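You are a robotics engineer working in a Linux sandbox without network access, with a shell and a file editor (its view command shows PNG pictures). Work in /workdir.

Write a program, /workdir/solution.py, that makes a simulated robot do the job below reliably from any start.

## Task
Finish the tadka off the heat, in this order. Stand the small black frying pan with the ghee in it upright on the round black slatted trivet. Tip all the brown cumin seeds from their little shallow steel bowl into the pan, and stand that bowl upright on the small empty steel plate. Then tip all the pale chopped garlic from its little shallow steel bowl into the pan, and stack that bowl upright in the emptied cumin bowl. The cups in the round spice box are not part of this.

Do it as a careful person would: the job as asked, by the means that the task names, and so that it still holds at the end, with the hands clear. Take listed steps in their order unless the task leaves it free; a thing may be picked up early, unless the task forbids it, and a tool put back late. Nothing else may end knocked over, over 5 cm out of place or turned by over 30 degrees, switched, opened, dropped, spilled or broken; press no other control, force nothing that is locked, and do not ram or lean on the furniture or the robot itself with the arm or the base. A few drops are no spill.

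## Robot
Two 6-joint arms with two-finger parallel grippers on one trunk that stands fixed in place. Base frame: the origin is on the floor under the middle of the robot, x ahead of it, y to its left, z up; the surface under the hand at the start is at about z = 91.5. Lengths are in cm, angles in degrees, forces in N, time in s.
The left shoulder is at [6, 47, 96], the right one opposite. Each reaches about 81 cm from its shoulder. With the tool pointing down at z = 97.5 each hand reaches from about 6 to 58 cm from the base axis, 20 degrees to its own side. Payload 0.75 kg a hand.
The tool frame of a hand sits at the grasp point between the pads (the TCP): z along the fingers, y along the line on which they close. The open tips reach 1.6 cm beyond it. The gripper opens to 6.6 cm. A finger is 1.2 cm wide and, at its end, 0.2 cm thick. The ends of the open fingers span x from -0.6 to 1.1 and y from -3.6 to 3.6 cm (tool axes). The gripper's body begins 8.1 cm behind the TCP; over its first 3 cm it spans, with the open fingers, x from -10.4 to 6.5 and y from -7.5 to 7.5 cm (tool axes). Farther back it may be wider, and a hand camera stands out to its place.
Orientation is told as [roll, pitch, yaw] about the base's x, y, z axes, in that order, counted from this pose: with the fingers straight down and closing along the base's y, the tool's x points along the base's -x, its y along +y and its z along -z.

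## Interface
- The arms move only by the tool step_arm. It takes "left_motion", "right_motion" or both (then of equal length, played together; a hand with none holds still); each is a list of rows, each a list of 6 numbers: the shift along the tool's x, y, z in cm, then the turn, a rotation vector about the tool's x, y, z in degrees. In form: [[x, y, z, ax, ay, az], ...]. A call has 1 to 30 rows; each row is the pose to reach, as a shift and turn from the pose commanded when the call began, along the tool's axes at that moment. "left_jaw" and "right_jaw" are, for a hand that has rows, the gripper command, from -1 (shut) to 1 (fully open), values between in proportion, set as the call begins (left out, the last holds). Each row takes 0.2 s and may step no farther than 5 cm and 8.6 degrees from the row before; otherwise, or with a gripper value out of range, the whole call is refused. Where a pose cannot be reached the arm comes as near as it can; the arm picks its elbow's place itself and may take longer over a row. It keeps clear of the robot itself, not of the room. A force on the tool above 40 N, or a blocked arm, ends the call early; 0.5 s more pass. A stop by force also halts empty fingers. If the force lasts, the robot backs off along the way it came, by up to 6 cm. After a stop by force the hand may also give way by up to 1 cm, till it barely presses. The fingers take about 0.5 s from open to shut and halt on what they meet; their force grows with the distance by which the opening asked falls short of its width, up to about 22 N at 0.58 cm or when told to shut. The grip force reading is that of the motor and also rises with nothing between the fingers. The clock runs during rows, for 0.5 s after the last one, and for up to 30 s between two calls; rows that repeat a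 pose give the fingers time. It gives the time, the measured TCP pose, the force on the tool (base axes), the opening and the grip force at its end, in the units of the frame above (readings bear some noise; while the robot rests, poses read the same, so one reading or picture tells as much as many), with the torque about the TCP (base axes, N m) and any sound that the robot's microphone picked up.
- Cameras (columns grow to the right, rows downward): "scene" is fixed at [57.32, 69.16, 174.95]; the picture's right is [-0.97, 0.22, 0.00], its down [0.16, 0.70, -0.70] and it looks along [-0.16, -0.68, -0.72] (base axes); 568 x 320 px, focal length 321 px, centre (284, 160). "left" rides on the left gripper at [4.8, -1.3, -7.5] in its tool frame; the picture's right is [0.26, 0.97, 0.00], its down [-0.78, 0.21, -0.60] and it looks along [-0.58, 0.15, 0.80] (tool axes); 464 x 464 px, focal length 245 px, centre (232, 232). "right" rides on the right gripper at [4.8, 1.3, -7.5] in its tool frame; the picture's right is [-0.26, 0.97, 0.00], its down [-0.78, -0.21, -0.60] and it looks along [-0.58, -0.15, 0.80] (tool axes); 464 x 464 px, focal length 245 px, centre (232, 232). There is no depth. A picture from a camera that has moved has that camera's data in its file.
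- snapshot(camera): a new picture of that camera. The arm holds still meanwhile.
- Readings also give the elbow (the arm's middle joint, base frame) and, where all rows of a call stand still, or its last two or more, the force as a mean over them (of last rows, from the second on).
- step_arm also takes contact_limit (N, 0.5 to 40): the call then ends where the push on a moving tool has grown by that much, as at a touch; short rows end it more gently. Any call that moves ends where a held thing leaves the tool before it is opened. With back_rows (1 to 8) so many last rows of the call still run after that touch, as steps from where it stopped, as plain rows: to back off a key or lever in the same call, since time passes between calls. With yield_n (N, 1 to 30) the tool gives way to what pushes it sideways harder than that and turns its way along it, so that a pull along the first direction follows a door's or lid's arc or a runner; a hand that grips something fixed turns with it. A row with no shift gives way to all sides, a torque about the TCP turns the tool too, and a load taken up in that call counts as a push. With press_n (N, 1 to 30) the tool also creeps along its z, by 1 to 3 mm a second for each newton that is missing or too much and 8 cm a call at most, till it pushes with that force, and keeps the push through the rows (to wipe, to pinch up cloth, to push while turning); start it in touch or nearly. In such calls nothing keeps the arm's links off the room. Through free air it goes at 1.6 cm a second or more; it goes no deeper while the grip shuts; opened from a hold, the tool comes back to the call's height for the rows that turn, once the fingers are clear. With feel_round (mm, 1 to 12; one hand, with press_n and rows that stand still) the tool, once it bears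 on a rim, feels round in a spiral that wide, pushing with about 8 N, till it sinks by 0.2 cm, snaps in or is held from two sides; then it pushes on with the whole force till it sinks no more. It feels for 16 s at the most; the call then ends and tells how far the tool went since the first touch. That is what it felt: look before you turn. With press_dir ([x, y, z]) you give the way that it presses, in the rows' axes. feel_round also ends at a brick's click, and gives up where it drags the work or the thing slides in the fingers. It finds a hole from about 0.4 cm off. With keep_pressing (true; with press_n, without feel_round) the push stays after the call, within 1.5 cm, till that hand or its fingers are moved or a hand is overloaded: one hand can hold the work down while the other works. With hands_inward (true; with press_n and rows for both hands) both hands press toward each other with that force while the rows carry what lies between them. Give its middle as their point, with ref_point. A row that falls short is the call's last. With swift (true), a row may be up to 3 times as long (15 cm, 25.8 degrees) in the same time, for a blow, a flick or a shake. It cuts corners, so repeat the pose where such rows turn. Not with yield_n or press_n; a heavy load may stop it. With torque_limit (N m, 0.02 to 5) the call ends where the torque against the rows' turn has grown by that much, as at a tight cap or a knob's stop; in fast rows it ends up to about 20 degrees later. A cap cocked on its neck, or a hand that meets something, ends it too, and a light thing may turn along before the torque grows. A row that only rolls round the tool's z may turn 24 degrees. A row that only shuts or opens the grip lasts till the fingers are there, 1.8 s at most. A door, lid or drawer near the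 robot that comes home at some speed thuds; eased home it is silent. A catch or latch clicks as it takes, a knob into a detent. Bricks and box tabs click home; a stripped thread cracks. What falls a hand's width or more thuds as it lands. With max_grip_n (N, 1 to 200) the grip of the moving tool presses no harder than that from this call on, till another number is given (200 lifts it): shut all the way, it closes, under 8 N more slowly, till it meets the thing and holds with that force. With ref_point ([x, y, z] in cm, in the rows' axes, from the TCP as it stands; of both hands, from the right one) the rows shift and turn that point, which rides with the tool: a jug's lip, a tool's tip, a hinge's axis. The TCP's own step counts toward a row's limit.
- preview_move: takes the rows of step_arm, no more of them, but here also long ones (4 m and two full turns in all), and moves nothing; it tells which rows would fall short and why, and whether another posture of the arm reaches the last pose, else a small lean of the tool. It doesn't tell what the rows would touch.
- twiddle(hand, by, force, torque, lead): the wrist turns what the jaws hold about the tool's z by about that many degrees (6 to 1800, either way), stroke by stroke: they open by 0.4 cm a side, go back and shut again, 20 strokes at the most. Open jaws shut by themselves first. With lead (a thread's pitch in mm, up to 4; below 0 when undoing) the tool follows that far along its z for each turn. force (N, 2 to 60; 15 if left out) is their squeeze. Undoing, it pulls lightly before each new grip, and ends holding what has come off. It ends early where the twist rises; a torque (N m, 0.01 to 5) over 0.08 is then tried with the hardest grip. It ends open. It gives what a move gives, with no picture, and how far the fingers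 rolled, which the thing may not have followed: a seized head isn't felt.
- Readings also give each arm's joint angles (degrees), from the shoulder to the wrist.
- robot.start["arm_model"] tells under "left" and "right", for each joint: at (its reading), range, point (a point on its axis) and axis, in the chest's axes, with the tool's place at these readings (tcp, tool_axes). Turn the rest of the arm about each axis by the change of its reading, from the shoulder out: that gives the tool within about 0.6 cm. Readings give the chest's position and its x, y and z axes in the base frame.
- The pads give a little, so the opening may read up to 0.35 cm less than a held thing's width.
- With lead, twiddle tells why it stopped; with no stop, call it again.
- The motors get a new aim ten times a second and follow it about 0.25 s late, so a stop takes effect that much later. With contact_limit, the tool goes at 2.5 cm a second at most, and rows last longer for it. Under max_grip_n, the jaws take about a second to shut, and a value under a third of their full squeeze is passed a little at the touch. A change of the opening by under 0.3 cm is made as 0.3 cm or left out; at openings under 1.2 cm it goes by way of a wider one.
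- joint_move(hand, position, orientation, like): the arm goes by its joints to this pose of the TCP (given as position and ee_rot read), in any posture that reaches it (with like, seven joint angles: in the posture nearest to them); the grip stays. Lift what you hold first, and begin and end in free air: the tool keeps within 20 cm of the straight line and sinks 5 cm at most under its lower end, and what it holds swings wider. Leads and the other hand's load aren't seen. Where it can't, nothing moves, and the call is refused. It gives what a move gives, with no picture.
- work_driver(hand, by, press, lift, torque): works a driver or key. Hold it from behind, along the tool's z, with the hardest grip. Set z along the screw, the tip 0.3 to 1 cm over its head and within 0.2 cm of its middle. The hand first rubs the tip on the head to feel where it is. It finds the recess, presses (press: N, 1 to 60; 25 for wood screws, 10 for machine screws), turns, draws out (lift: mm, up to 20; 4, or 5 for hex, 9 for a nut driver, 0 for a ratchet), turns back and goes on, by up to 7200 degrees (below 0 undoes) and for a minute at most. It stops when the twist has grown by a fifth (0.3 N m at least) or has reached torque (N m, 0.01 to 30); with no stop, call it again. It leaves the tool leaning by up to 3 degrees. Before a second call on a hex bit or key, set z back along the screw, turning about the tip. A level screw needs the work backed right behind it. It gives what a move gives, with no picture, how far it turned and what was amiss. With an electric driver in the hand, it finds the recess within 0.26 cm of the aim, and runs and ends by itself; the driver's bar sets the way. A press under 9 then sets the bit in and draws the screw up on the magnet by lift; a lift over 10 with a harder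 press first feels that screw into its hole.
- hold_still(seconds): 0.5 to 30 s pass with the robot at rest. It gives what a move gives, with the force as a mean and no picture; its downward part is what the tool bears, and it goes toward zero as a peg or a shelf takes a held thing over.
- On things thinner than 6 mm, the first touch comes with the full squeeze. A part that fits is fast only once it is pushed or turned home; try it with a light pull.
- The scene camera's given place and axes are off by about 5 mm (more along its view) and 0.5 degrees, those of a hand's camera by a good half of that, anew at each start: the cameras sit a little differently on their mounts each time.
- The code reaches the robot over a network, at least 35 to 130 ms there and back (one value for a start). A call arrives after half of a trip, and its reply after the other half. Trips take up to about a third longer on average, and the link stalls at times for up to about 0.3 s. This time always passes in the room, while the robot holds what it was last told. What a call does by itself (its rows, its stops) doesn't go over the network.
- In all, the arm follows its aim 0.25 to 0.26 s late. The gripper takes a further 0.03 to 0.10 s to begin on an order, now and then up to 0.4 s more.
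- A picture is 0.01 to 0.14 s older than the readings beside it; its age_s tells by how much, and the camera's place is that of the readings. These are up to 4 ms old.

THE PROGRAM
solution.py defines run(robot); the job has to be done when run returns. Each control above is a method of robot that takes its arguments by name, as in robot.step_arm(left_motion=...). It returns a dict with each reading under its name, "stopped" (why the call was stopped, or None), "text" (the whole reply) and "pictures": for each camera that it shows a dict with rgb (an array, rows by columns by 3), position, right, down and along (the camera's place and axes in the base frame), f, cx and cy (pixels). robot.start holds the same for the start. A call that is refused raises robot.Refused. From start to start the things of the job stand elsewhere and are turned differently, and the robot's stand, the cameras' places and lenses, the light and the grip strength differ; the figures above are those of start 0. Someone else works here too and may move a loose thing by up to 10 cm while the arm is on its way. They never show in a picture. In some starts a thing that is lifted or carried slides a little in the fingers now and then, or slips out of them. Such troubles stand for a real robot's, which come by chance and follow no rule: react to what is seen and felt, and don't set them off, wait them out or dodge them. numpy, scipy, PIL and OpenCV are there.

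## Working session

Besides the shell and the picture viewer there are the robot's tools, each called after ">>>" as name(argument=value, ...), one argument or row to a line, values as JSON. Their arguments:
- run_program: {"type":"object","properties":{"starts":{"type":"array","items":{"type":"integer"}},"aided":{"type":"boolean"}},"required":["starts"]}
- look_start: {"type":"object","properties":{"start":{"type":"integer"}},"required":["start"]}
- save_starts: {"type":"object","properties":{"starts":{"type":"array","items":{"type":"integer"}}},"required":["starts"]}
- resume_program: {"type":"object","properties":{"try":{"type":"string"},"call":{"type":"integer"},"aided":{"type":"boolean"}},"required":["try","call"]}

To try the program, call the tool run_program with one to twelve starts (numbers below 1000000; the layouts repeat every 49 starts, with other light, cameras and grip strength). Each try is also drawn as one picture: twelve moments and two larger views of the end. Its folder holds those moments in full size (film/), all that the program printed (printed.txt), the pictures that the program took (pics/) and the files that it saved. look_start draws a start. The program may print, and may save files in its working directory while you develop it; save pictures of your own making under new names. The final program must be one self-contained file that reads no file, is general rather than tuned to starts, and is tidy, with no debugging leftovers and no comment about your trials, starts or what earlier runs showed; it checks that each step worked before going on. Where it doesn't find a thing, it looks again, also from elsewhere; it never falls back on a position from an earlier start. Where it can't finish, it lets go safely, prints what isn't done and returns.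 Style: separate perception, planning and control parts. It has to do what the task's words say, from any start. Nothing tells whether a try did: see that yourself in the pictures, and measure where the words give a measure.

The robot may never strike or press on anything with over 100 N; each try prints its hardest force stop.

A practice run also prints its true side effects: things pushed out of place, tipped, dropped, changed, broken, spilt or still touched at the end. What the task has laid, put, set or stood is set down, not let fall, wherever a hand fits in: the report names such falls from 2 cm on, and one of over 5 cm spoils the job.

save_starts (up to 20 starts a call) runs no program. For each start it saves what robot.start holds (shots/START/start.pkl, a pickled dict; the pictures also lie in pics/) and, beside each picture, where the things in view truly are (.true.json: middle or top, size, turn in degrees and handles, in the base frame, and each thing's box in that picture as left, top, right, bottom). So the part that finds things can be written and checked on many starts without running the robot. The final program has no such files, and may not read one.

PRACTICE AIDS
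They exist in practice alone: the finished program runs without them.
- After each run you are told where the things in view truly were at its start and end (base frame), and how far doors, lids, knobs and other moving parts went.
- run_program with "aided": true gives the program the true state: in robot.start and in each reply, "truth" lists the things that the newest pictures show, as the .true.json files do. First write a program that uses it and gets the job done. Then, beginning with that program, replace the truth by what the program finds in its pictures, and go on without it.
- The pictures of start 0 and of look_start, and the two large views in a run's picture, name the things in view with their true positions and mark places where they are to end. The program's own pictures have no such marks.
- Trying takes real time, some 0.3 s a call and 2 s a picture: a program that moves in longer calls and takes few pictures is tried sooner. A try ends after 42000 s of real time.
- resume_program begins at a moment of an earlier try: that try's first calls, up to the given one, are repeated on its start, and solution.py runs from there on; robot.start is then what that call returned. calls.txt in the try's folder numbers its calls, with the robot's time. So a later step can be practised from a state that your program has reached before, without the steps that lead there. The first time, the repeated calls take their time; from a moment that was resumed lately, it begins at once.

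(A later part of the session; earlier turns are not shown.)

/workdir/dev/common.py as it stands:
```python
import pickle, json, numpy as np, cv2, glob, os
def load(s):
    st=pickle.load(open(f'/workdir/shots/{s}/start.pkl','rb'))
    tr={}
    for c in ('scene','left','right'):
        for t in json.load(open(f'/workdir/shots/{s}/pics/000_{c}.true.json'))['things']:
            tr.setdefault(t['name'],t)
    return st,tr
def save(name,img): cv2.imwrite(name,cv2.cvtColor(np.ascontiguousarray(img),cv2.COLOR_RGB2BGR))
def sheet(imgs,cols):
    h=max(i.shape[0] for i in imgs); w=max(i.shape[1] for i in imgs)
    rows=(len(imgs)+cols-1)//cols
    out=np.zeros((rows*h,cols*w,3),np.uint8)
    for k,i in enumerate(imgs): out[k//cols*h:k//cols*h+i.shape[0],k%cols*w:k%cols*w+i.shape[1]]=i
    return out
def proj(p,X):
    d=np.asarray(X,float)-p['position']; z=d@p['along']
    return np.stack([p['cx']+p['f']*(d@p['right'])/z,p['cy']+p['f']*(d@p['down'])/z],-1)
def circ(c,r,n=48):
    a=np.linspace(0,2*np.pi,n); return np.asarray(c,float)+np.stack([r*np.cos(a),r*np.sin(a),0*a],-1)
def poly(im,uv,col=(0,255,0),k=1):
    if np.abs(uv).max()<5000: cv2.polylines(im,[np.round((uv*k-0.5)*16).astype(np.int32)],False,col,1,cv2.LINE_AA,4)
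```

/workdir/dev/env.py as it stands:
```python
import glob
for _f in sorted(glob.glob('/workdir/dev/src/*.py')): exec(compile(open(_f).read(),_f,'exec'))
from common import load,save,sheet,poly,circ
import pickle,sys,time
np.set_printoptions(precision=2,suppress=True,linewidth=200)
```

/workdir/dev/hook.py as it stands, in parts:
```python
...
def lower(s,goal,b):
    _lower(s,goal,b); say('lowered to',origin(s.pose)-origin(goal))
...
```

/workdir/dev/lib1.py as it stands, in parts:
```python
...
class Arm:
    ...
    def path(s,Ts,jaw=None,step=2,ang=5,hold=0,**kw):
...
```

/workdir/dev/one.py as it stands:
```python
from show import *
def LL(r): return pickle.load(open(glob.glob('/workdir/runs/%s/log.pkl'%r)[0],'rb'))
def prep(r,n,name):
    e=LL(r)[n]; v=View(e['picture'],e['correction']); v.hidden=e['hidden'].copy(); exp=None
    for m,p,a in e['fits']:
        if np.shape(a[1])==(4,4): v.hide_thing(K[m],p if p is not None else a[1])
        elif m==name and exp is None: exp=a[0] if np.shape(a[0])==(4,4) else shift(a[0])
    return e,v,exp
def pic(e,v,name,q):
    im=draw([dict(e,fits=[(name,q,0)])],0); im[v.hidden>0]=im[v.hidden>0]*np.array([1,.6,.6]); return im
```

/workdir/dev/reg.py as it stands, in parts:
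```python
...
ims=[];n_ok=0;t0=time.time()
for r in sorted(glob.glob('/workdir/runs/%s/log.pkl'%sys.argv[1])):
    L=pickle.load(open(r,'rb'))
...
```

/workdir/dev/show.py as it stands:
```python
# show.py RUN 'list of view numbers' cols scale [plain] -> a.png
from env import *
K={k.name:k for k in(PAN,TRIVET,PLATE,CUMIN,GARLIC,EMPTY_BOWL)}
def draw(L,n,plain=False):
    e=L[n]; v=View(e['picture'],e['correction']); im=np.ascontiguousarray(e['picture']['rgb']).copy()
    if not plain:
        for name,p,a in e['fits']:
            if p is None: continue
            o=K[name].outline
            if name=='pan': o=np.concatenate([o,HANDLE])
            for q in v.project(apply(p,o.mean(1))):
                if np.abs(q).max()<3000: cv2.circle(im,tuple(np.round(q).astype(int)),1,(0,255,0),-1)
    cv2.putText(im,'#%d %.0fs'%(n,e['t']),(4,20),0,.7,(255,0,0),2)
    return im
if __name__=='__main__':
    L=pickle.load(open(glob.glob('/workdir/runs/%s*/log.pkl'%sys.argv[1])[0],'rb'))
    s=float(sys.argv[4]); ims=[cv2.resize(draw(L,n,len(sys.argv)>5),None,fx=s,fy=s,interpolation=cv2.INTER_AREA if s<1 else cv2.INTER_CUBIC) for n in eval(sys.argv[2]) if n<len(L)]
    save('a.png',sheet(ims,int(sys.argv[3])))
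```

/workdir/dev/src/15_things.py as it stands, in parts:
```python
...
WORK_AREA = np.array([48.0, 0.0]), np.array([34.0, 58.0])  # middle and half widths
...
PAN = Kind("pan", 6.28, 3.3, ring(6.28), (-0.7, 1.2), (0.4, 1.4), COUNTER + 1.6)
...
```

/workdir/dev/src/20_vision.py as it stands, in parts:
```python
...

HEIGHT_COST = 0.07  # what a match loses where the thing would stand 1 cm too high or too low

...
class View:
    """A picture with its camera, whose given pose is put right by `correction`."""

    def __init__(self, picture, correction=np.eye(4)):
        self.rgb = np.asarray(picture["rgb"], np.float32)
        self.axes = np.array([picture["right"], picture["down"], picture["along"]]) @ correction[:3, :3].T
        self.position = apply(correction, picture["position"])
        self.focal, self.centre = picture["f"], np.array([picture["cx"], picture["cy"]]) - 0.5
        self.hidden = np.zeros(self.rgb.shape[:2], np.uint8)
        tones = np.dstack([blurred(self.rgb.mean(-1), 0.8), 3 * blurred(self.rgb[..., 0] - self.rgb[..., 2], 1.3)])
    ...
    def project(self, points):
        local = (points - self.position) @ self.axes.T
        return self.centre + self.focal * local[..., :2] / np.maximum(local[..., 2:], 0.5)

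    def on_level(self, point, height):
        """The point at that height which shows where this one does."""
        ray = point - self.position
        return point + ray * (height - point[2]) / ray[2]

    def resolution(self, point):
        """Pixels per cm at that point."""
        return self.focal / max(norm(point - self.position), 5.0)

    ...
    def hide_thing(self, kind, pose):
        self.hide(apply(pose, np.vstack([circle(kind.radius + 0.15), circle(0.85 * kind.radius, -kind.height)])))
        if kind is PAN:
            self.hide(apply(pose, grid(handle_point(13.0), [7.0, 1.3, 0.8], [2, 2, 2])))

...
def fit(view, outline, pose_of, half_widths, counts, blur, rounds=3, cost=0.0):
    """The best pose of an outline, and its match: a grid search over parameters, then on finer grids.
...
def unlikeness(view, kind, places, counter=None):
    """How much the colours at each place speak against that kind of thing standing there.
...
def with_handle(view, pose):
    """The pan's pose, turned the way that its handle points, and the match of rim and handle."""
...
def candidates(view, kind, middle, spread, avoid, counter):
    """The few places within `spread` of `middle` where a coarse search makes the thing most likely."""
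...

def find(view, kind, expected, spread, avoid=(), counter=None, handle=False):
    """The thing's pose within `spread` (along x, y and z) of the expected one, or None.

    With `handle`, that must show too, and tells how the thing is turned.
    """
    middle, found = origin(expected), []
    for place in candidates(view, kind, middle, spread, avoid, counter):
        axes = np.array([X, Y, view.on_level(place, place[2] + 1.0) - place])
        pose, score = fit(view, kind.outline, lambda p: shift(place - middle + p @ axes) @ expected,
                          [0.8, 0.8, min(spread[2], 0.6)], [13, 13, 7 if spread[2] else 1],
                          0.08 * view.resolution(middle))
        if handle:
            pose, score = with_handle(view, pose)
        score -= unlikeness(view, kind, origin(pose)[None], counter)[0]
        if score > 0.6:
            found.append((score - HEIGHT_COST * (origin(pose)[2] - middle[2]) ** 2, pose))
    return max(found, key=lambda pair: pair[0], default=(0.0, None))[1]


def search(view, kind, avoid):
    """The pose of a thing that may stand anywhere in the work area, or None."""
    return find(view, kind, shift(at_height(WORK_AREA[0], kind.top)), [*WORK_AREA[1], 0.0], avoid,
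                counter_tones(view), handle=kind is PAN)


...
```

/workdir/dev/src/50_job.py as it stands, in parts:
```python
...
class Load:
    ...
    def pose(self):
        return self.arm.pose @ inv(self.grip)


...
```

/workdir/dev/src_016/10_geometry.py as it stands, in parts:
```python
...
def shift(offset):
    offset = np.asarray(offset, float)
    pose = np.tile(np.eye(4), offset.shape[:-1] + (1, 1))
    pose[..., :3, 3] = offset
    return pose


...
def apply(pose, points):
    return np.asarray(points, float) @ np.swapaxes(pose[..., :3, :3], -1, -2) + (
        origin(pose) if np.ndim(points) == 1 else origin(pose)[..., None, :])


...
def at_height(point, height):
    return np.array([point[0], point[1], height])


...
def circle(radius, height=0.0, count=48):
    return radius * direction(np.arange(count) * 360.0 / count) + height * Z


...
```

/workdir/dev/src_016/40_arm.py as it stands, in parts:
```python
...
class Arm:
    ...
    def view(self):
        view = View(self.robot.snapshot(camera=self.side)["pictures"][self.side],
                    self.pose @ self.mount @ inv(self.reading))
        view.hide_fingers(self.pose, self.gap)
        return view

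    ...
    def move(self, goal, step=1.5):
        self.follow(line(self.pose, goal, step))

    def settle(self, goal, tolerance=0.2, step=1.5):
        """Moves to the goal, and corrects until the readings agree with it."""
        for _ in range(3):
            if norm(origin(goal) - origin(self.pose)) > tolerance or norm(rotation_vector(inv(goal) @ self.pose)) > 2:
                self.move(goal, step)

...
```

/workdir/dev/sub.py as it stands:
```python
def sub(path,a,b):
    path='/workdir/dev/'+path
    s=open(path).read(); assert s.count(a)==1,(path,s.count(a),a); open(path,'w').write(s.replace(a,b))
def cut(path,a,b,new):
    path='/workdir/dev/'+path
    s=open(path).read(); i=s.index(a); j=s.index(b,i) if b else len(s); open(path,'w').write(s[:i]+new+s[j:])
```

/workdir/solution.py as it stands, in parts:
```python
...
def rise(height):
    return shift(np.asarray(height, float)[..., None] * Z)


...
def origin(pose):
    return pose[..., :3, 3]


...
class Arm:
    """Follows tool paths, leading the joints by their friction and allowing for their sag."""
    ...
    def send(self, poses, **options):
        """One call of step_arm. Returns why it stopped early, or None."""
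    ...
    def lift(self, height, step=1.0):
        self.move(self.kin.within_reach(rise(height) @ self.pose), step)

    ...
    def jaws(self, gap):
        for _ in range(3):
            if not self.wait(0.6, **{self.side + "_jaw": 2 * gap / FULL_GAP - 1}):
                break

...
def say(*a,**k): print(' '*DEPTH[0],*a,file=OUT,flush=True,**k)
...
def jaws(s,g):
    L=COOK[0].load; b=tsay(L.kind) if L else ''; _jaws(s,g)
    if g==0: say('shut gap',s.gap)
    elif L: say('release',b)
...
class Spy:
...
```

```bash
cd /workdir/runs; for r in 016_start19 016_start23 016_start4 017_start23 017_start26 017_start34; do echo -n "$r: "; awk '/put garlic/{f=1} f' $r/dev.txt | grep -E "grip #|set_down|ends" | sed -E 's/ +/ /g' | awk '/grip #/{g=$0} /set_down.* 9[56]\.[0-9]*\]/{print g; exit}' | cut -c1-130; done; awk '/put garlic/{f=1} f' 017_start26/dev.txt | sed -E 's/ +/ /g' | awk '/!! the garlic bowl does not/{f=1} f' | cut -c1-170 | head -30;  awk '/put garlic/{f=1} f' 017_start34/dev.txt | sed -E 's/ +/ /g' | awk '/ends.*tilt 28/{f=1} f' | cut -c1-170 | head -14
```

```text
016_start19:  match 1.34 grip #57 [-0.15 0.43 -0.08] [-0. 0. -0.] gap 0.53 at [ 47.9 -11.21 98.82] tilt 0 true [ 48.1 -11.3 98.6] yaw -144.0 ti
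016_start23:  match 1.43 grip #32 [ 0.03 -0.13 -0.17] [ 0. 0. -0.] gap 0.43 at [ 27.07 -14.05 99.2 ] tilt 0 true [ 27.4 -13.7 98.9] yaw -9.0 ti
016_start4:  match 1.06 grip #50 [0.11 0.31 0.04] [ 0. -0. -0.] gap 0.43 at [ 43.4 -16.13 98.2 ] tilt 0 true [ 43.2 -15.8 98.4] yaw 59.0 tilt 
017_start23:  match 1.16 grip #51 [ 0.1 -0.09 0.17] [-0. -0. 0.] gap 0.41 at [ 27.16 -13.87 98.19] tilt 0 true [ 27.5 -13.6 98.4] yaw -5.0 tilt
017_start26:  match 1.39 grip #74 [-0.05 0.46 -0.13] [-0. -0. 0.] gap 0.44 at [ 43.34 -12.63 98.47] tilt 1 true [ 43.6 -12.8 98.8] yaw -147.0 t
017_start34:  match 1.28 grip #58 [-0.2 0.57 0.11] [-0. 0. 0.] gap 0.49 at [ 28.85 -21.71 98.14] tilt 1 true [ 29. -21.6 98.6] yaw -25.0 tilt 1
 !! the garlic bowl does not stand on the middle of the cumin bowl
 534 recover
 534 put garlic bowl
 542 take (right,1) garlic bowl
 542 inspect right garlic bowl (14.0,9.0,4.2)
 sight #77 garlic bowl [55.5 -2.3 93.8]@0 moved 2.5 vis 83 true [ 43.4 -12.4 95.8] yaw -150.0 tilt 18
 none #78 empty bowl [55.53 -2.35 93.7 ] [2. 2. 1.3]
 none #78 empty bowl [55.53 -2.35 93.7 ] [12. 12. 1.8]
 !! the garlic bowl is not where it was
 !! the garlic bowl is not where it was
 !! the garlic bowl is not where it was
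 553 recover
 561 put garlic bowl
 561 take (right,1) garlic bowl
 561 inspect right garlic bowl (14.0,9.0,4.2)
 none #81 empty bowl [55.63 -3.65 93.7 ] [2. 2. 1.3]
 none #81 empty bowl [55.63 -3.65 93.7 ] [12. 12. 1.8]
 !! the garlic bowl is not where it was
 !! the garlic bowl is not where it was
 !! the garlic bowl is not where it was
 571 recover
 . r [ 30. -47. 116.4] err [-0.34 -0.06 1.78] slack 1.3 None
 none #82 empty bowl [48. 0. 93.7] [34. 58. 0.]
 588 put garlic bowl
 596 take (right,1) garlic bowl
 596 inspect right garlic bowl (14.0,9.0,4.2)
 none #85 empty bowl [55.68 -3.67 93.7 ] [2. 2. 1.3]
 none #85 empty bowl [55.68 -3.67 93.7 ] [12. 12. 1.8]
 !! the garlic bowl is not where it was
 !! the garlic bowl is not where it was
 ends p [27.48 -0.02 96.5 ] yaw 29.0 tilt 0 c [ 28.7 -21.4 94.1] yaw 127.0 tilt 0 g [ 29. -21.5 95.8] yaw -33.0 tilt 28
 sight #59 garlic bowl [ 28.5 -21.3 96. ]@85 moved 1.3 vis 100 true [ 29. -21.5 95.8] yaw -33.0 tilt 28
 sight #59 plate [ 29.4 -21.8 93.2]@0 moved 0.2 vis 83 true [ 29.7 -22. 93.05] yaw -172.0 tilt 0
 none #59 empty bowl [ 28.48 -21.34 93.7 ] [10. 10. 1.]
 !! the garlic bowl does not stand on the middle of the cumin bowl
 379 recover
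 379 put garlic bowl
 . r [ 24.8 -15. 121.5] err [ 0.25 0.2 -0.49] slack -0.9 None
 385 take (right,1) garlic bowl
 385 inspect right garlic bowl (14.0,9.0,4.2)
 . r [ 25. -23.7 109.8] err [-0.35 -0.23 0.49] slack -0.8 None
 sight #61 garlic bowl [ 28.7 -21.4 96. ]@85 moved 0.2 vis 100 true [ 29. -21.5 95.8] yaw -33.0 tilt 28
 sight #62 garlic bowl [ 28.8 -21.3 95.4]@85 moved 0.1 vis 100 true [ 29. -21.5 95.8] yaw -33.0 tilt 28
 sight #63 garlic bowl [ 29.8 -21.5 96.6]@85 moved 1.0 vis 81 true [ 29. -21.5 95.8] yaw -33.0 tilt 28
```

```bash
cd /workdir; cat dev/exp.sh; grep -n -E " (36[0-9]|37[0-9])\.[0-9] s" runs/017_start34/calls.txt | head -30; awk '/put garlic/{f=1} f' runs/017_start34/dev.txt | grep -E "aim_at|set_down" | head -4; cd dev; python show.py 017_start34 '[57,58,59]' 3 1.3
```

```text
#!/bin/bash
# exp.sh START FILE: an experiment for resume_program as solution.py
cd /workdir/dev; { cat src/*.py; python - <<P
from common import *
st=load($1)[0]; print('from numpy import array'); print('MODEL=',repr(st['arm_model'])); print('CHEST=',list(map(float,st['chest position'])))
P
cat <<'P'
OUT=open('dev.txt','w'); TRUTH={}
np.set_printoptions(precision=2,suppress=True,linewidth=200)
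def say(*a): print(*a,file=OUT,flush=True)
class Spy:
    def __init__(s,r): s.r=r; s.start=dict(r.start,arm_model=MODEL,pictures={'left':0,'right':0}); s.start['chest position']=CHEST; s.Refused=r.Refused; s.note(r.start)
    def note(s,o): TRUTH.update({t['name']:t for t in o.get('truth',[])}); s.last=o; return o
    def __getattr__(s,n): return lambda *a,**k: s.note(getattr(s.r,n)(*a,**k))
def mount_error(*a): return np.eye(4)
def T(n): t=TRUTH[n]; return np.array(t['centre']),t['tilt']
P
cat $2; } > ../solution.py; python -m py_compile ../solution.py; rm -rf ../__pycache__
233:233 361.3 s step_arm
234:234 361.4 s snapshot
235:235 363.9 s step_arm
236:236 364.1 s snapshot
237:237 365.2 s step_arm
238:238 366.7 s step_arm
239:239 367.9 s step_arm
240:240 368.9 s step_arm
241:241 370.0 s step_arm
242:242 371.0 s step_arm
243:243 372.2 s step_arm
244:244 373.7 s step_arm
245:245 375.9 s step_arm
246:246 378.2 s step_arm
247:247 379.3 s step_arm
248:248 379.4 s snapshot
  259 set_down [29.5 18.1 93.7]@-13
  312 set_down [45.6 -9.6 93.7]@-100
  364 aim_at plate
  364 set_down [ 29.6 -21.6  95.8]@85
```

View /workdir/dev/a.png

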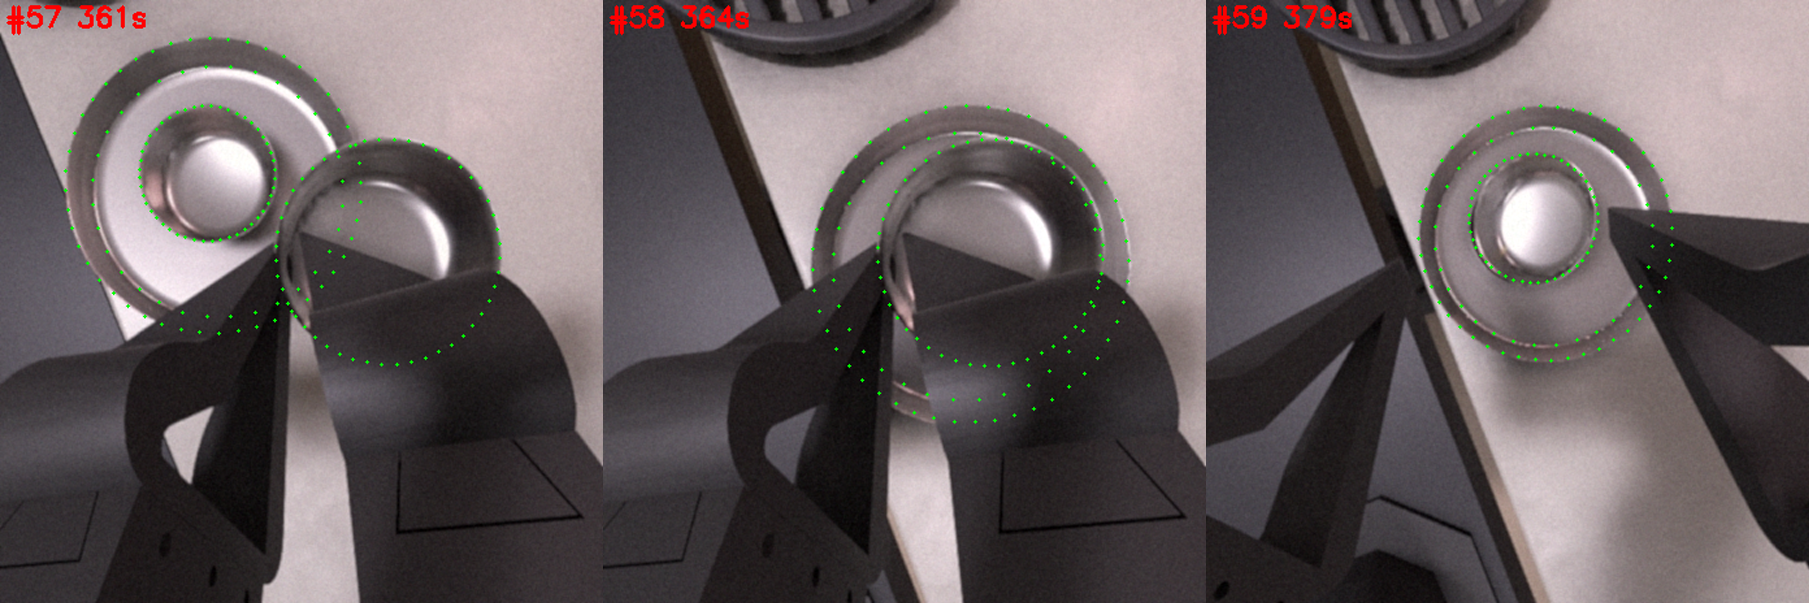

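```bash
cd /workdir/dev; cp ../solution.py sol_017.py; cat > e1.py <<'E'
def run(robot):
    r=Spy(robot); a=Arm(r,'right'); p0=origin(a.reading).copy()
    def log(t): say(t,origin(a.reading)-p0,'gap',a.gap,'F',r.last['right_force'],'g',*T('garlic bowl'),'c',*T('cumin bowl'))
    log('start')
    for i in range(10):
        a.send(np.array([rise(0.25)@a.aim])); log('up')
        if origin(a.reading)[2]-p0[2]>0.12: break
    a.jaws(1.3); log('open 1.3')
    a.jaws(2.4); log('open 2.4')
    a.lead=np.zeros(6); a.lift(5.0,0.7); log('lift')
E
./exp.sh 34 e1.py
```

```text
(no output)
```

>>> resume_program(
  try="017_start34",
  call=243,
  aided=true,
)

```text
start 34: the program ran to its end; ended at 381 s after 6 calls; force stops 0; side effects: none; picture: runs/018_start34/film.png
truly, at the start (base frame, cm): small frying pan middle [62.2, 19.3, 95.7], turned 95.0 degrees; trivet middle [28.6, -2.0, 92.4], turned 92.0 degrees; cumin bowl middle [46.0, -31.5, 92.6], turned 100.0 degrees; chilli plate middle [29.7, -22.0, 92.3], turned -172.0 degrees; garlic bowl middle [30.0, 18.3, 92.6], turned 11.0 degrees; front left knob middle [53.1, 42.2, 93.2], turned to 0.0 degrees (shut 0.0, open 180.0); back left knob middle [53.1, 35.7, 93.2], turned to 0.0 degrees (shut 0.0, open 180.0); back right knob middle [53.1, 29.2, 93.2], turned to 0.0 degrees (shut 0.0, open 180.0); front right knob middle [53.1, 22.7, 93.2], turned to 0.0 degrees (shut 0.0, open 180.0); dal pot middle [66.5, 53.5, 97.6], turned -28.0 degrees; front left coil middle [66.5, 53.7, 92.8], turned to -0.0 degrees (shut 0.0, open 100.0); large drip bowl middle [66.5, 53.5, 90.8], turned -90.0 degrees
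truly, at the end (base frame, cm): small frying pan middle [33.3, 3.2, 95.8], turned 29.0 degrees; trivet middle [28.6, -2.0, 92.4], turned 92.0 degrees; cumin bowl middle [28.6, -21.5, 93.0], turned 126.0 degrees; chilli plate middle [29.7, -22.0, 92.3], turned -172.0 degrees; garlic bowl middle [28.9, -21.5, 94.7], turned -30.0 degrees; quarter teaspoon middle [56.0, -32.1, 91.6], turned -158.0 degrees; front left knob middle [53.1, 42.2, 93.2], turned to 0.0 degrees (shut 0.0, open 180.0); measuring teaspoon middle [57.0, -37.1, 91.7], turned -152.0 degrees; back left knob middle [53.1, 35.7, 93.2], turned to 0.0 degrees (shut 0.0, open 180.0); back right knob middle [53.1, 29.2, 93.2], turned to 0.0 degrees (shut 0.0, open 180.0); front right knob middle [53.1, 22.7, 93.2], turned to 0.0 degrees (shut 0.0, open 180.0); hing pot middle [69.5, -22.5, 94.3], turned -82.0 degrees; dal pot middle [66.5, 53.5, 97.6], turned -28.0 degrees; hing pot lid middle [70.7, -27.7, 92.1], turned -90.0 degrees; front left coil middle [66.5, 53.7, 92.8], turned to -0.0 degrees (shut 0.0, open 100.0)
truly, parts that move: front left knob turns from 0 (shut) to 180 (open) degrees: 0 at the start, 0 to 0 on the way, 0 at the end; back left knob turns from 0 (shut) to 180 (open) degrees: 0 at the start, 0 to 0 on the way, 0 at the end; back right knob turns from 0 (shut) to 180 (open) degrees: 0 at the start, 0 to 0 on the way, 0 at the end; front right knob turns from 0 (shut) to 180 (open) degrees: 0 at the start, 0 to 0 on the way, 0 at the end; front left coil turns from 0 (shut) to 100 (open) degrees: -0 at the start, -0 to -0 on the way, -0 at the end; front right coil turns from 0 (shut) to 100 (open) degrees: -0 at the start, -0 to -0 on the way, -0 at the end; back right coil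 turns from 0 (shut) to 100 (open) degrees: -0 at the start, -0 to -0 on the way, -0 at the end; right pan cupboard door turns from 0 (shut) to 108 (open) degrees: 0 at the start, 0 to 0 on the way, 0 at the end
```

```bash
cd /workdir/runs; cat $(ls -d * | tail -1)/dev.txt
```

```text
start [0. 0. 0.] gap 0.46 F [-1.0, 0.5, -4.6] g [ 30.  -21.4  94.7] 4 c [ 29.8 -21.5  93. ] 0
up [-0.05 -0.09  0.02] gap 0.46 F [-0.4, 1.6, -5.9] g [ 30.  -21.5  94.8] 3 c [ 29.8 -21.5  93. ] 0
up [-0.09 -0.13  0.07] gap 0.46 F [0.6, -0.6, -7.4] g [ 29.9 -21.5  94.8] 3 c [ 29.7 -21.6  93. ] 0
up [-0.17 -0.2   0.14] gap 0.46 F [-0.1, -0.7, -8.4] g [ 29.8 -21.6  94.8] 2 c [ 29.6 -21.6  93. ] 1
open 1.3 [-0.16 -0.22  0.16] gap 1.25 F [-1.8, 0.0, -2.7] g [ 29.6 -21.6  94.8] 6 c [ 29.3 -21.6  93. ] 0
open 2.4 [-0.15 -0.21  0.18] gap 2.36 F [-2.0, -3.0, -3.5] g [ 29.1 -21.5  94.8] 9 c [ 28.7 -21.5  93. ] 0
lift [-0.07 -0.1   5.64] gap 2.36 F [0.1, 0.9, -11.4] g [ 28.9 -21.5  94.7] 22 c [ 28.6 -21.5  93. ] 0
```

```bash
cd /workdir; cd runs; for r in 012* 016* 017*; do awk -v r=$r '/ take \(/{h=$3" "$4} /shut gap/{s=s" "$3; f=1} /grip #/{if(f&&h!=""){gsub(/ +/," "); print r,h,s,$0}; f=0; s=""}' $r/dev.txt | sed -E 's/match ([0-9.]+) grip #[0-9]+/m\1/; s/\[ ?-?0\. -?0\. -?0\. ?\]//; s/at \[.*yaw -?[0-9.]+//; s/_start/_/' | grep -v "gap 1\."; done | cut -c1-100
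```

```text
016_1 (right,1) cumin  0.52  m1.39 [ 0.22 0.26 -0.25]  gap 0.44  tilt 6
016_1 (left,1) cumin  0.6  m1.45 [ 0.17 -0.4 0.14]  gap 0.6  tilt 1
016_1 (left,1) cumin  0.52  m1.31 [ 0.54 -0.23 0.22]  gap 0.42  tilt 5
016_1 (left,1) cumin  0.58  m1.44 [ 0.31 -0.32 0.02]  gap 0.56  tilt 1
016_1 (left,1) cumin  0.54  m1.40 [ 0.29 -0.3 0.11]  gap 0.54  tilt 2
016_19 (right,1) cumin  0.53  m1.35 [-0.14 0.44 0.12]  gap 0.52  tilt 3
016_19 (left,1) cumin  0.56  m1.30 [ 0.02 -0.27 0.12]  gap 0.55  tilt 4
016_19 (right,1) cumin  0.55  m1.45 [-0.19 0.58 0.25]  gap 0.53  tilt 2
016_19 (left,1) garlic  0.53  m1.33 [ 0.14 -0.25 0.06]  gap 0.53  tilt 3
016_19 (right,1) garlic  0.55  m1.40 [-0.15 0.48 0.03]  gap 0.55  tilt 2
016_23 (right,1) cumin  0.43 0.46  m1.38 [0.05 0.38 0.37]  gap 0.46  tilt 4
016_23 (left,1) garlic  0.54  m1.31 [-0.1 -0.15 0.11]  gap 0.54  tilt 1
016_34 (right,1) cumin  0.42 0.46  m1.32 [0.02 0.35 0.19]  gap 0.46  tilt 4
016_4 (right,1) cumin  0.59  m1.41 [ 0.08 0.27 -0.25]  gap 0.51  tilt 6
016_4 (left,1) cumin  0.59  m1.47 [ 0.35 -0.26 -0.04]  gap 0.55  tilt 4
016_4 (right,1) cumin  0.43 0.59  m1.47 [ 0.14 0.37 -0.06]  gap 0.51  tilt 6
016_4 (left,-1) garlic  0.35 0.31  m1.28 [ 0.51 -0.01 -0.39]  gap 0.31  tilt 4
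016_4 (right,1) garlic  0.43 0.59  m1.60 [0.08 0.38 0.19]  gap 0.43  tilt 3
017_1 (right,1) cumin  0.5  m1.41 [ 0.02 0.34 -0.11]  gap 0.48  tilt 4
017_1 (left,-1) cumin  0.48  m1.31 [-0.12 -0.46 0.48]  gap 0.48  tilt 4
017_1 (right,1) cumin  0.42 0.42  m1.40 [0.22 0.4 0.57]  gap 0.4  tilt 9
017_23 (right,1) cumin  0.51  m1.34 [-0.03 0.36 0.34]  gap 0.49  tilt 3
017_23 (left,1) garlic  0.57  m1.29 [ 0.01 -0.12 0.27]  gap 0.43  tilt 5
017_26 (right,1) cumin  0.59  m1.44 [ 0.06 0.24 -0.25]  gap 0.52  tilt 3
017_26 (left,1) cumin  0.37 0.44  m1.44 [ 0.45 -0.16 -0.04]  gap 0.41  tilt 2
017_26 (right,1) cumin  0.52  m1.60 [ 0.13 0.43 -0.16]  gap 0.48  tilt 4
017_26 (left,-1) garlic  0.48  m1.37 [ 0.27 -0.08 0.14]  gap 0.44  tilt 4
017_26 (right,1) garlic  0.48  m1.57 [ 0.01 0.47 -0.05]  gap 0.44  tilt 2
017_34 (right,1) cumin  0.46  m1.32 [0.04 0.35 0.07]  gap 0.46  tilt 3
017_34 (left,1) garlic  0.49  m1.35 [ 0.41 -0.14 0.24]  gap 0.46  tilt 5
017_34 (left,-1) garlic  0.61  m1.62 [-0.07 -0.2 0.29]  gap 0.57  tilt 2
017_34 (right,1) garlic  0.49  m1.60 [-0.24 0.58 0.31]  gap 0.49  tilt 1
```

```bash
cd /workdir/dev; cat > e2.py <<'E'
def run(robot):
    r=Spy(robot); a=Arm(r,'right'); T0=a.pose.copy()
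    G=lambda:T('garlic bowl')[0]
    C=lambda:T('cumin bowl')[0]
    def log(t): say(t,origin(a.reading)-origin(T0),'gap',a.gap,'g',*T('garlic bowl'),'c',*T('cumin bowl'))
    log('start'); a.lift(3.0,0.6); log('lifted')
    if C()[2]>93.3:
        say('both came'); return
    P=shift([15.6,11.8,-2.1])@T0
    a.move(rise(5.0)@P,2.5); a.lower(P,1.5); log('on counter'); P=a.pose.copy()
    a.jaws(2.4); log('open')
    a.settle(rise(0.5)@P,0.1,0.2); a.jaws(0.0); up=origin(a.pose)[2]-origin(P)[2]; log('shut up %.2f'%up)
    a.lift(5.0); log('lifted')
    S=rise(up)@T0
    for k,d in enumerate((0.0,0.0,-0.2)):
        a.move(rise(2.2)@S,2.5)
        e=(C()-G())*[1,1,0]; S=shift(at_height(origin(a.pose)+e,origin(S)[2]))@shift(-origin(S))@S
        a.lower(S,1.5); log('seated'); S=a.pose.copy()
        a.jaws(2.4); log('open')
        a.lift(2.5,0.7); log('clear')
        if k==2: break
        S=rise(-0.2*k)@S
        a.settle(S,0.12,0.6); a.jaws(0.0); log('regrip'); a.lift(2.2,0.6); log('lifted')
        if C()[2]>93.3: say('both came'); return
E
./exp.sh 34 e2.py
```

```text
(no output)
```

>>> resume_program(
  try="017_start34",
  call=243,
  aided=true,
)

```text
start 34: the program ran to its end; ended at 416 s after 35 calls; force stops 0; side effects: cumin bowl is still touched; garlic bowl is still touched; picture: runs/019_start34/film.png
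truly, at the start (base frame, cm): small frying pan middle [62.2, 19.3, 95.7], turned 95.0 degrees; trivet middle [28.6, -2.0, 92.4], turned 92.0 degrees; cumin bowl middle [46.0, -31.5, 92.6], turned 100.0 degrees; chilli plate middle [29.7, -22.0, 92.3], turned -172.0 degrees; garlic bowl middle [30.0, 18.3, 92.6], turned 11.0 degrees; front left knob middle [53.1, 42.2, 93.2], turned to 0.0 degrees (shut 0.0, open 180.0); back left knob middle [53.1, 35.7, 93.2], turned to 0.0 degrees (shut 0.0, open 180.0); back right knob middle [53.1, 29.2, 93.2], turned to 0.0 degrees (shut 0.0, open 180.0); front right knob middle [53.1, 22.7, 93.2], turned to 0.0 degrees (shut 0.0, open 180.0); dal pot middle [66.5, 53.5, 97.6], turned -28.0 degrees; front left coil middle [66.5, 53.7, 92.8], turned to -0.0 degrees (shut 0.0, open 100.0); large drip bowl middle [66.5, 53.5, 90.8], turned -90.0 degrees
truly, at the end (base frame, cm): small frying pan middle [33.3, 3.2, 95.8], turned 29.0 degrees; trivet middle [28.6, -2.0, 92.4], turned 92.0 degrees; cumin bowl middle [29.7, -21.4, 95.5], turned 129.0 degrees; chilli plate middle [29.7, -22.0, 92.3], turned -172.0 degrees; garlic bowl middle [29.6, -21.5, 97.2], turned -21.0 degrees; quarter teaspoon middle [56.0, -32.1, 91.6], turned -158.0 degrees; front left knob middle [53.1, 42.2, 93.2], turned to 0.0 degrees (shut 0.0, open 180.0); measuring teaspoon middle [57.0, -37.1, 91.7], turned -152.0 degrees; back left knob middle [53.1, 35.7, 93.2], turned to 0.0 degrees (shut 0.0, open 180.0); back right knob middle [53.1, 29.2, 93.2], turned to 0.0 degrees (shut 0.0, open 180.0); front right knob middle [53.1, 22.7, 93.2], turned to 0.0 degrees (shut 0.0, open 180.0); hing pot middle [69.5, -22.5, 94.3], turned -82.0 degrees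; dal pot middle [66.5, 53.5, 97.6], turned -28.0 degrees; hing pot lid middle [70.7, -27.7, 92.1], turned -90.0 degrees; ground coriander cup middle [61.1, -50.4, 93.7], turned -90.0 degrees
truly, parts that move: front left knob turns from 0 (shut) to 180 (open) degrees: 0 at the start, 0 to 0 on the way, 0 at the end; back left knob turns from 0 (shut) to 180 (open) degrees: 0 at the start, 0 to 0 on the way, 0 at the end; back right knob turns from 0 (shut) to 180 (open) degrees: 0 at the start, 0 to 0 on the way, 0 at the end; front right knob turns from 0 (shut) to 180 (open) degrees: 0 at the start, 0 to 0 on the way, 0 at the end; front left coil turns from 0 (shut) to 100 (open) degrees: -0 at the start, -0 to -0 on the way, -0 at the end; front right coil turns from 0 (shut) to 100 (open) degrees: -0 at the start, -0 to -0 on the way, -0 at the end
```

```bash
cd /workdir/runs; cat $(ls -d * | tail -1)/dev.txt
```

```text
start [0. 0. 0.] gap 0.46 g [ 30.  -21.4  94.7] 4 c [ 29.8 -21.5  93. ] 0
lifted [-0.17 -0.14  2.95] gap 0.46 g [ 29.8 -21.4  97.5] 3 c [ 29.7 -21.6  93. ] 0
on counter [15.61 11.97 -1.97] gap 0.42 g [45.7 -9.5 92.7] 4 c [ 29.7 -21.6  93. ] 0
open [15.58 12.   -1.95] gap 2.43 g [45.7 -9.4 92.6] 0 c [ 29.7 -21.6  93. ] 0
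shut up 0.49 [15.59 11.86 -1.48] gap 0.3 g [45.9 -9.5 92.6] 1 c [ 29.7 -21.6  93. ] 0
lifted [15.62 12.02  3.37] gap 0.3 g [45.8 -9.2 97.5] 1 c [ 29.7 -21.6  93. ] 0
seated [-0.39 -0.45  0.14] gap 0.38 g [ 29.9 -21.6  94.6] 10 c [ 29.9 -21.6  93. ] 0
open [-0.63 -0.55  0.02] gap 2.36 g [ 29.9 -21.6  94.7] 10 c [ 29.9 -21.6  93. ] 0
clear [-0.6  -0.58  2.37] gap 2.36 g [ 29.9 -21.6  94.7] 10 c [ 29.9 -21.6  93. ] 0
regrip [-0.61 -0.32 -0.22] gap 0.57 g [ 29.6 -21.5  94.8] 13 c [ 29.7 -21.5  93.1] 2
lifted [-0.55 -0.32  2.2 ] gap 0.57 g [ 29.6 -21.5  97.2] 13 c [ 29.7 -21.4  95.5] 2
both came
```

```bash
cd /workdir/dev; cp -r src src_017; cat reg.py; cat > p1.py <<'E'
from sub import *
cut('src/20_vision.py','def find(view, kind, expected','def search(view','''def find(view, kind, expected, spreads, avoid=(), counter=None, handle=False):
    """The thing's pose near the expected one, or None.

    Each of `spreads` bounds a search along x, y and z; a later one is tried only while there is doubt.
    With `handle`, that must show too, and tells how the thing is turned.
    """
    middle, found, best_score = origin(expected), None, 0.0
    for spread in spreads:
        for place in candidates(view, kind, middle, spread, avoid, counter):
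            axes = np.array([X, Y, view.on_level(place, place[2] + 1.0) - place])
            pose, score = fit(view, kind.outline, lambda p: shift(place - middle + p @ axes) @ expected,
                              [0.8, 0.8, min(spread[2], 0.6)], [13, 13, 7 if spread[2] else 1],
                              0.08 * view.resolution(middle))
            if handle:
                pose, score = with_handle(view, pose)
            score -= unlikeness(view, kind, origin(pose)[None], counter)[0]
            height_cost = HEIGHT_COST * (origin(pose)[2] - middle[2]) ** 2
            if score > 0.6 and score - height_cost > best_score:
                found, best_score = pose, score - height_cost
        if best_score > 1.1:
            break
        best_score += 0.1
    return found


''')
sub('src/20_vision.py','[*WORK_AREA[1], 0.0], avoid,','[[*WORK_AREA[1], 0.0]], avoid,')
sub('src/20_vision.py','HEIGHT_COST = 0.07','HEIGHT_COST = 0.02')
E
python p1.py; cat sub.py; grep -n "^def search" -B3 src/20_vision.py
cat > reg2.py <<'E'
from one import *
import multiprocessing as mp
def job(r):
    L=LL(r); out=[]
    for n,e in enumerate(L):
        if 'side' not in e: continue
        v=View(e['picture'],e['correction']); v.hidden=e['hidden'].copy(); held=False; done=set()
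        fits=e['fits']
        for i,(m,p,a) in enumerate(fits):
            k=K[m]
            if np.shape(a[1])==(4,4): v.hide_thing(k,p if p is not None else a[1]); held=True; continue
            if p is None and i+1<len(fits) and fits[i+1][0]==m: continue
            sp=np.array(a[1],float)
            if sp[0]>20 or sp[0]==10 or sp[0]==1: continue
            exp=a[0] if np.shape(a[0])==(4,4) else shift(a[0])
            t=time.time(); q=find(v,k,exp,SP,handle=k is PAN and not held); t=time.time()-t
            out.append((r,n,m,p,q,exp,t,held,v.hidden.copy() if (p is None)!=(q is None) or (p is not None and norm(origin(p)-origin(q))>0.6) else None))
            if p is not None: v.hide_thing(k,p)
    return out
SP=[[2.5,2.5,3.2],[12,12,2.5]]
if __name__=='__main__':
    runs=[os.path.basename(x) for g in sys.argv[1:] for x in sorted(glob.glob('/workdir/runs/'+g))]
    res=sum(mp.Pool(2).map(job,runs,1),[]); ims=[]
    print(len(res),'finds; mean time %.2f max %.1f'%(np.mean([x[6] for x in res]),max(x[6] for x in res)))
    for r,n,m,p,q,exp,t,held,hid in res:
        if hid is None: continue
        f=lambda x:None if x is None else (origin(x)-origin(exp)).round(1)
        print(len(ims),r,n,m,f(p),f(q))
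        e=LL(r)[n]; v=View(e['picture'],e['correction']); im=np.ascontiguousarray(e['picture']['rgb']).copy()
        for x,c in((p,(255,0,0)),(q,(0,255,0))):
            if x is not None:
                for u in v.project(apply(x,K[m].outline[:48].mean(1))):
                    if np.abs(u).max()<3000: cv2.circle(im,tuple(np.round(u).astype(int)),2,c,-1)
        cv2.putText(im,str(len(ims)),(4,34),0,1.2,(0,0,255),3); ims.append(cv2.resize(im,(250,250),interpolation=cv2.INTER_AREA))
    save('a.png',sheet(ims[:56],8))
E
sed -i '1a import os' reg2.py; export OMP_NUM_THREADS=1 OPENBLAS_NUM_THREADS=1; time timeout 560 python reg2.py '016*' '017*'
```

```text
# regression over logged hand-camera finds: reg.py 'run glob' [kind names]
from show import *
TN={'pan':'small frying pan','trivet':'trivet','plate':'chilli plate'}
def tpl(e,name,near):
    c=[]
    for k,t in e['truth'].items():
        if k==TN.get(name) or (name not in TN and k in('cumin bowl','garlic bowl')):
            p=np.array(t['centre'])
            if name=='pan': p=p-6.65*direction(t['yaw']); p[2]+=.7
            else: p[2]+=K[name].height/2
            c.append(p)
    return min(c,key=lambda p:norm(p-near)) if c else np.zeros(3)
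ims=[];n_ok=0;t0=time.time()
for r in sorted(glob.glob('/workdir/runs/%s/log.pkl'%sys.argv[1])):
    L=pickle.load(open(r,'rb'))
    for n,e in enumerate(L):
        if 'tool' not in e: continue
        v=None; seen=set()
        for name,p,a in e['fits']:
            if v is None: v=View(e['picture'],e['correction']); v.hidden=e['hidden'].copy()
            if np.shape(a[1])==(4,4): v.hide_thing(K[name],p if p is not None else a[1]); continue
            if name in('trivet','plate') and e['gap']>6 and e['fits'][0][0]!=name and e['fits'][0][1] is not None: v.hide_thing(K[e['fits'][0][0]],e['fits'][0][1])
            if name in seen or (len(sys.argv)>2 and name not in sys.argv[2:]) or a[1][2]==0: continue
            seen.add(name); old=([q for m,q,b in e['fits'] if m==name and q is not None and np.shape(b[1])!=(4,4)] or [None])[0]
            exp=a[0] if np.shape(a[0])==(4,4) else shift(a[0]); t=tpl(e,name,origin(exp)); exp=shift(at_height(origin(exp),t[2] if abs(t[2]-exp[2,3])<3 else exp[2,3]))
            for sp in([2,2,1.3],[12,12,2.0]):
                q=find(v,K[name],exp,sp,handle=name=='pan' and e['gap']>6)
                if q is not None: break
            if q is None or old is None or norm(origin(q)-origin(old))>.6 or sp[0]>2:
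                print(r.split('/')[3],'#%d'%n,name,'gap',e['gap'],'old',None if old is None else origin(old),'new',None if q is None else origin(q),'true',t,sp[0])
                ims.append(cv2.resize(draw([dict(e,fits=[(name,q,0)])],0),None,fx=.6,fy=.6,interpolation=cv2.INTER_AREA))
            else: n_ok+=1
print('same',n_ok,'time',time.time()-t0)
if ims: save('a.png',sheet(ims[:20],5))
def sub(path,a,b):
    path='/workdir/dev/'+path
    s=open(path).read(); assert s.count(a)==1,(path,s.count(a),a); open(path,'w').write(s.replace(a,b))
def cut(path,a,b,new):
    path='/workdir/dev/'+path
    s=open(path).read(); i=s.index(a); j=s.index(b,i) if b else len(s); open(path,'w').write(s[:i]+new+s[j:])
200-    return found
201-
202-
203:def search(view, kind, avoid):
387 finds; mean time 0.19 max 0.7
0 016_start1 7 pan [0.2 0.1 0.5] [ 0.2 -0.5 -0.1]
1 016_start1 25 pan None [ 2.  -0.2  0.2]
2 016_start1 32 pan None [ 2.5 -0.1 -0.8]
3 016_start1 39 pan None [ 2.5 -0.2 -0.8]
4 016_start1 46 pan None [ 2.6 -0.2 -0.8]
5 016_start19 37 empty bowl [ 0.2 -0.4 -0.2] [-11.   -2.4  -0.8]
6 016_start19 56 empty bowl [-0.2 -0.3  1.2] [-0.4  1.  -3.7]
7 016_start19 58 empty bowl [ 0.5  0.2 -1.3] [ 0.1 -0.3 -0.1]
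8 016_start23 18 pan [-0.1  1.2 -2.7] [-2.8 -0.6  2.3]
9 016_start23 20 plate [ 0.5  1.1 -2.2] [-0.2  0.6  0.6]
10 016_start23 29 pan [-0.2 -0.9  2.6] None
11 016_start34 17 pan [-2.7 -1.7  2.4] [-0.1  0.7 -0.5]
12 016_start34 18 pan [-0.8  0.3 -0.5] [ 2.7  2.5 -3. ]
13 016_start4 13 trivet [ 0.7  0.2 -0.7] [0.2 0.2 0. ]
14 016_start4 14 trivet [-0.8  0.5 -0.7] [-0.4  0.3  0.6]
15 017_start1 3 trivet [ 2.7  1.5 -0.5] [ 2.9  1.  -1.5]
16 017_start1 10 trivet None [-1.3  1.6 -1.8]
17 017_start1 51 empty bowl [ 0.1  0.1 -0.8] [-0.4  0.  -0.1]
18 017_start1 53 garlic bowl [ 2.5  1.8 -0.2] [2.7 1.7 2.2]
19 017_start1 54 garlic bowl [ 0.5 -2.  -0. ] [ 0.5 -1.8  2.2]
20 017_start1 55 garlic bowl [-0.7  0.5 -0.9] [-0.8 -0.1  2.1]
21 017_start1 57 garlic bowl [ 0.6 -0.  -0.3] [ 0.4 -0.4  3. ]
22 017_start1 58 garlic bowl [-0.3 -0.1 -0.2] [-0.2 -0.4  3.2]
23 017_start1 59 garlic bowl [-0.1  0.2  0.5] [-0.  -0.2  3.3]
24 017_start1 61 garlic bowl [ 1.   2.  -1.4] [1.1 1.4 3.1]
25 017_start1 62 garlic bowl [ 0.3 -0.3  0.2] [ 0.2 -0.9  1.7]
26 017_start1 63 garlic bowl [-0.2 -0.5  1. ] [-0.5 -0.9  1.8]
27 017_start1 69 garlic bowl [3.  2.4 0.3] [3.1 2.2 3. ]
28 017_start1 70 garlic bowl [ 0.2 -1.6 -0.9] [-0.3 -1.5  2.2]
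29 017_start1 71 garlic bowl [-1.4 -0.4  1.3] [-1.3 -0.4  2.8]
30 017_start23 23 trivet [-0.3  0.6 -1.4] [-1.   0.2 -1.9]
31 017_start23 27 trivet [2.2 0.3 1.2] [1.7 0.6 1.9]
32 017_start26 8 pan [ 0.1 -0.2 -0.1] [0.  0.4 0.5]
33 017_start26 77 empty bowl [2.4 0.9 0.1] [-9.9 -9.   1.5]
34 017_start26 78 empty bowl None [-11.9  -9.8   1.5]
35 017_start26 81 empty bowl None [-12.2  -8.4   1.7]
36 017_start26 85 empty bowl None [-12.2  -8.4   1.6]
37 017_start34 45 empty bowl [-0.2 -0.1  0.3] [-0.6  0.5  1.9]
38 017_start34 46 empty bowl [-0.2  0.2  0.6] [-0.5  0.6  1.5]
39 017_start34 63 empty bowl [ 1.  -0.2  0.8] [ 1.1  0.7 -1.8]
40 017_start34 66 empty bowl None [ 2.1 -0.6  3.1]
real	0m44.410s
user	1m21.834s
sys	0m2.140s
```

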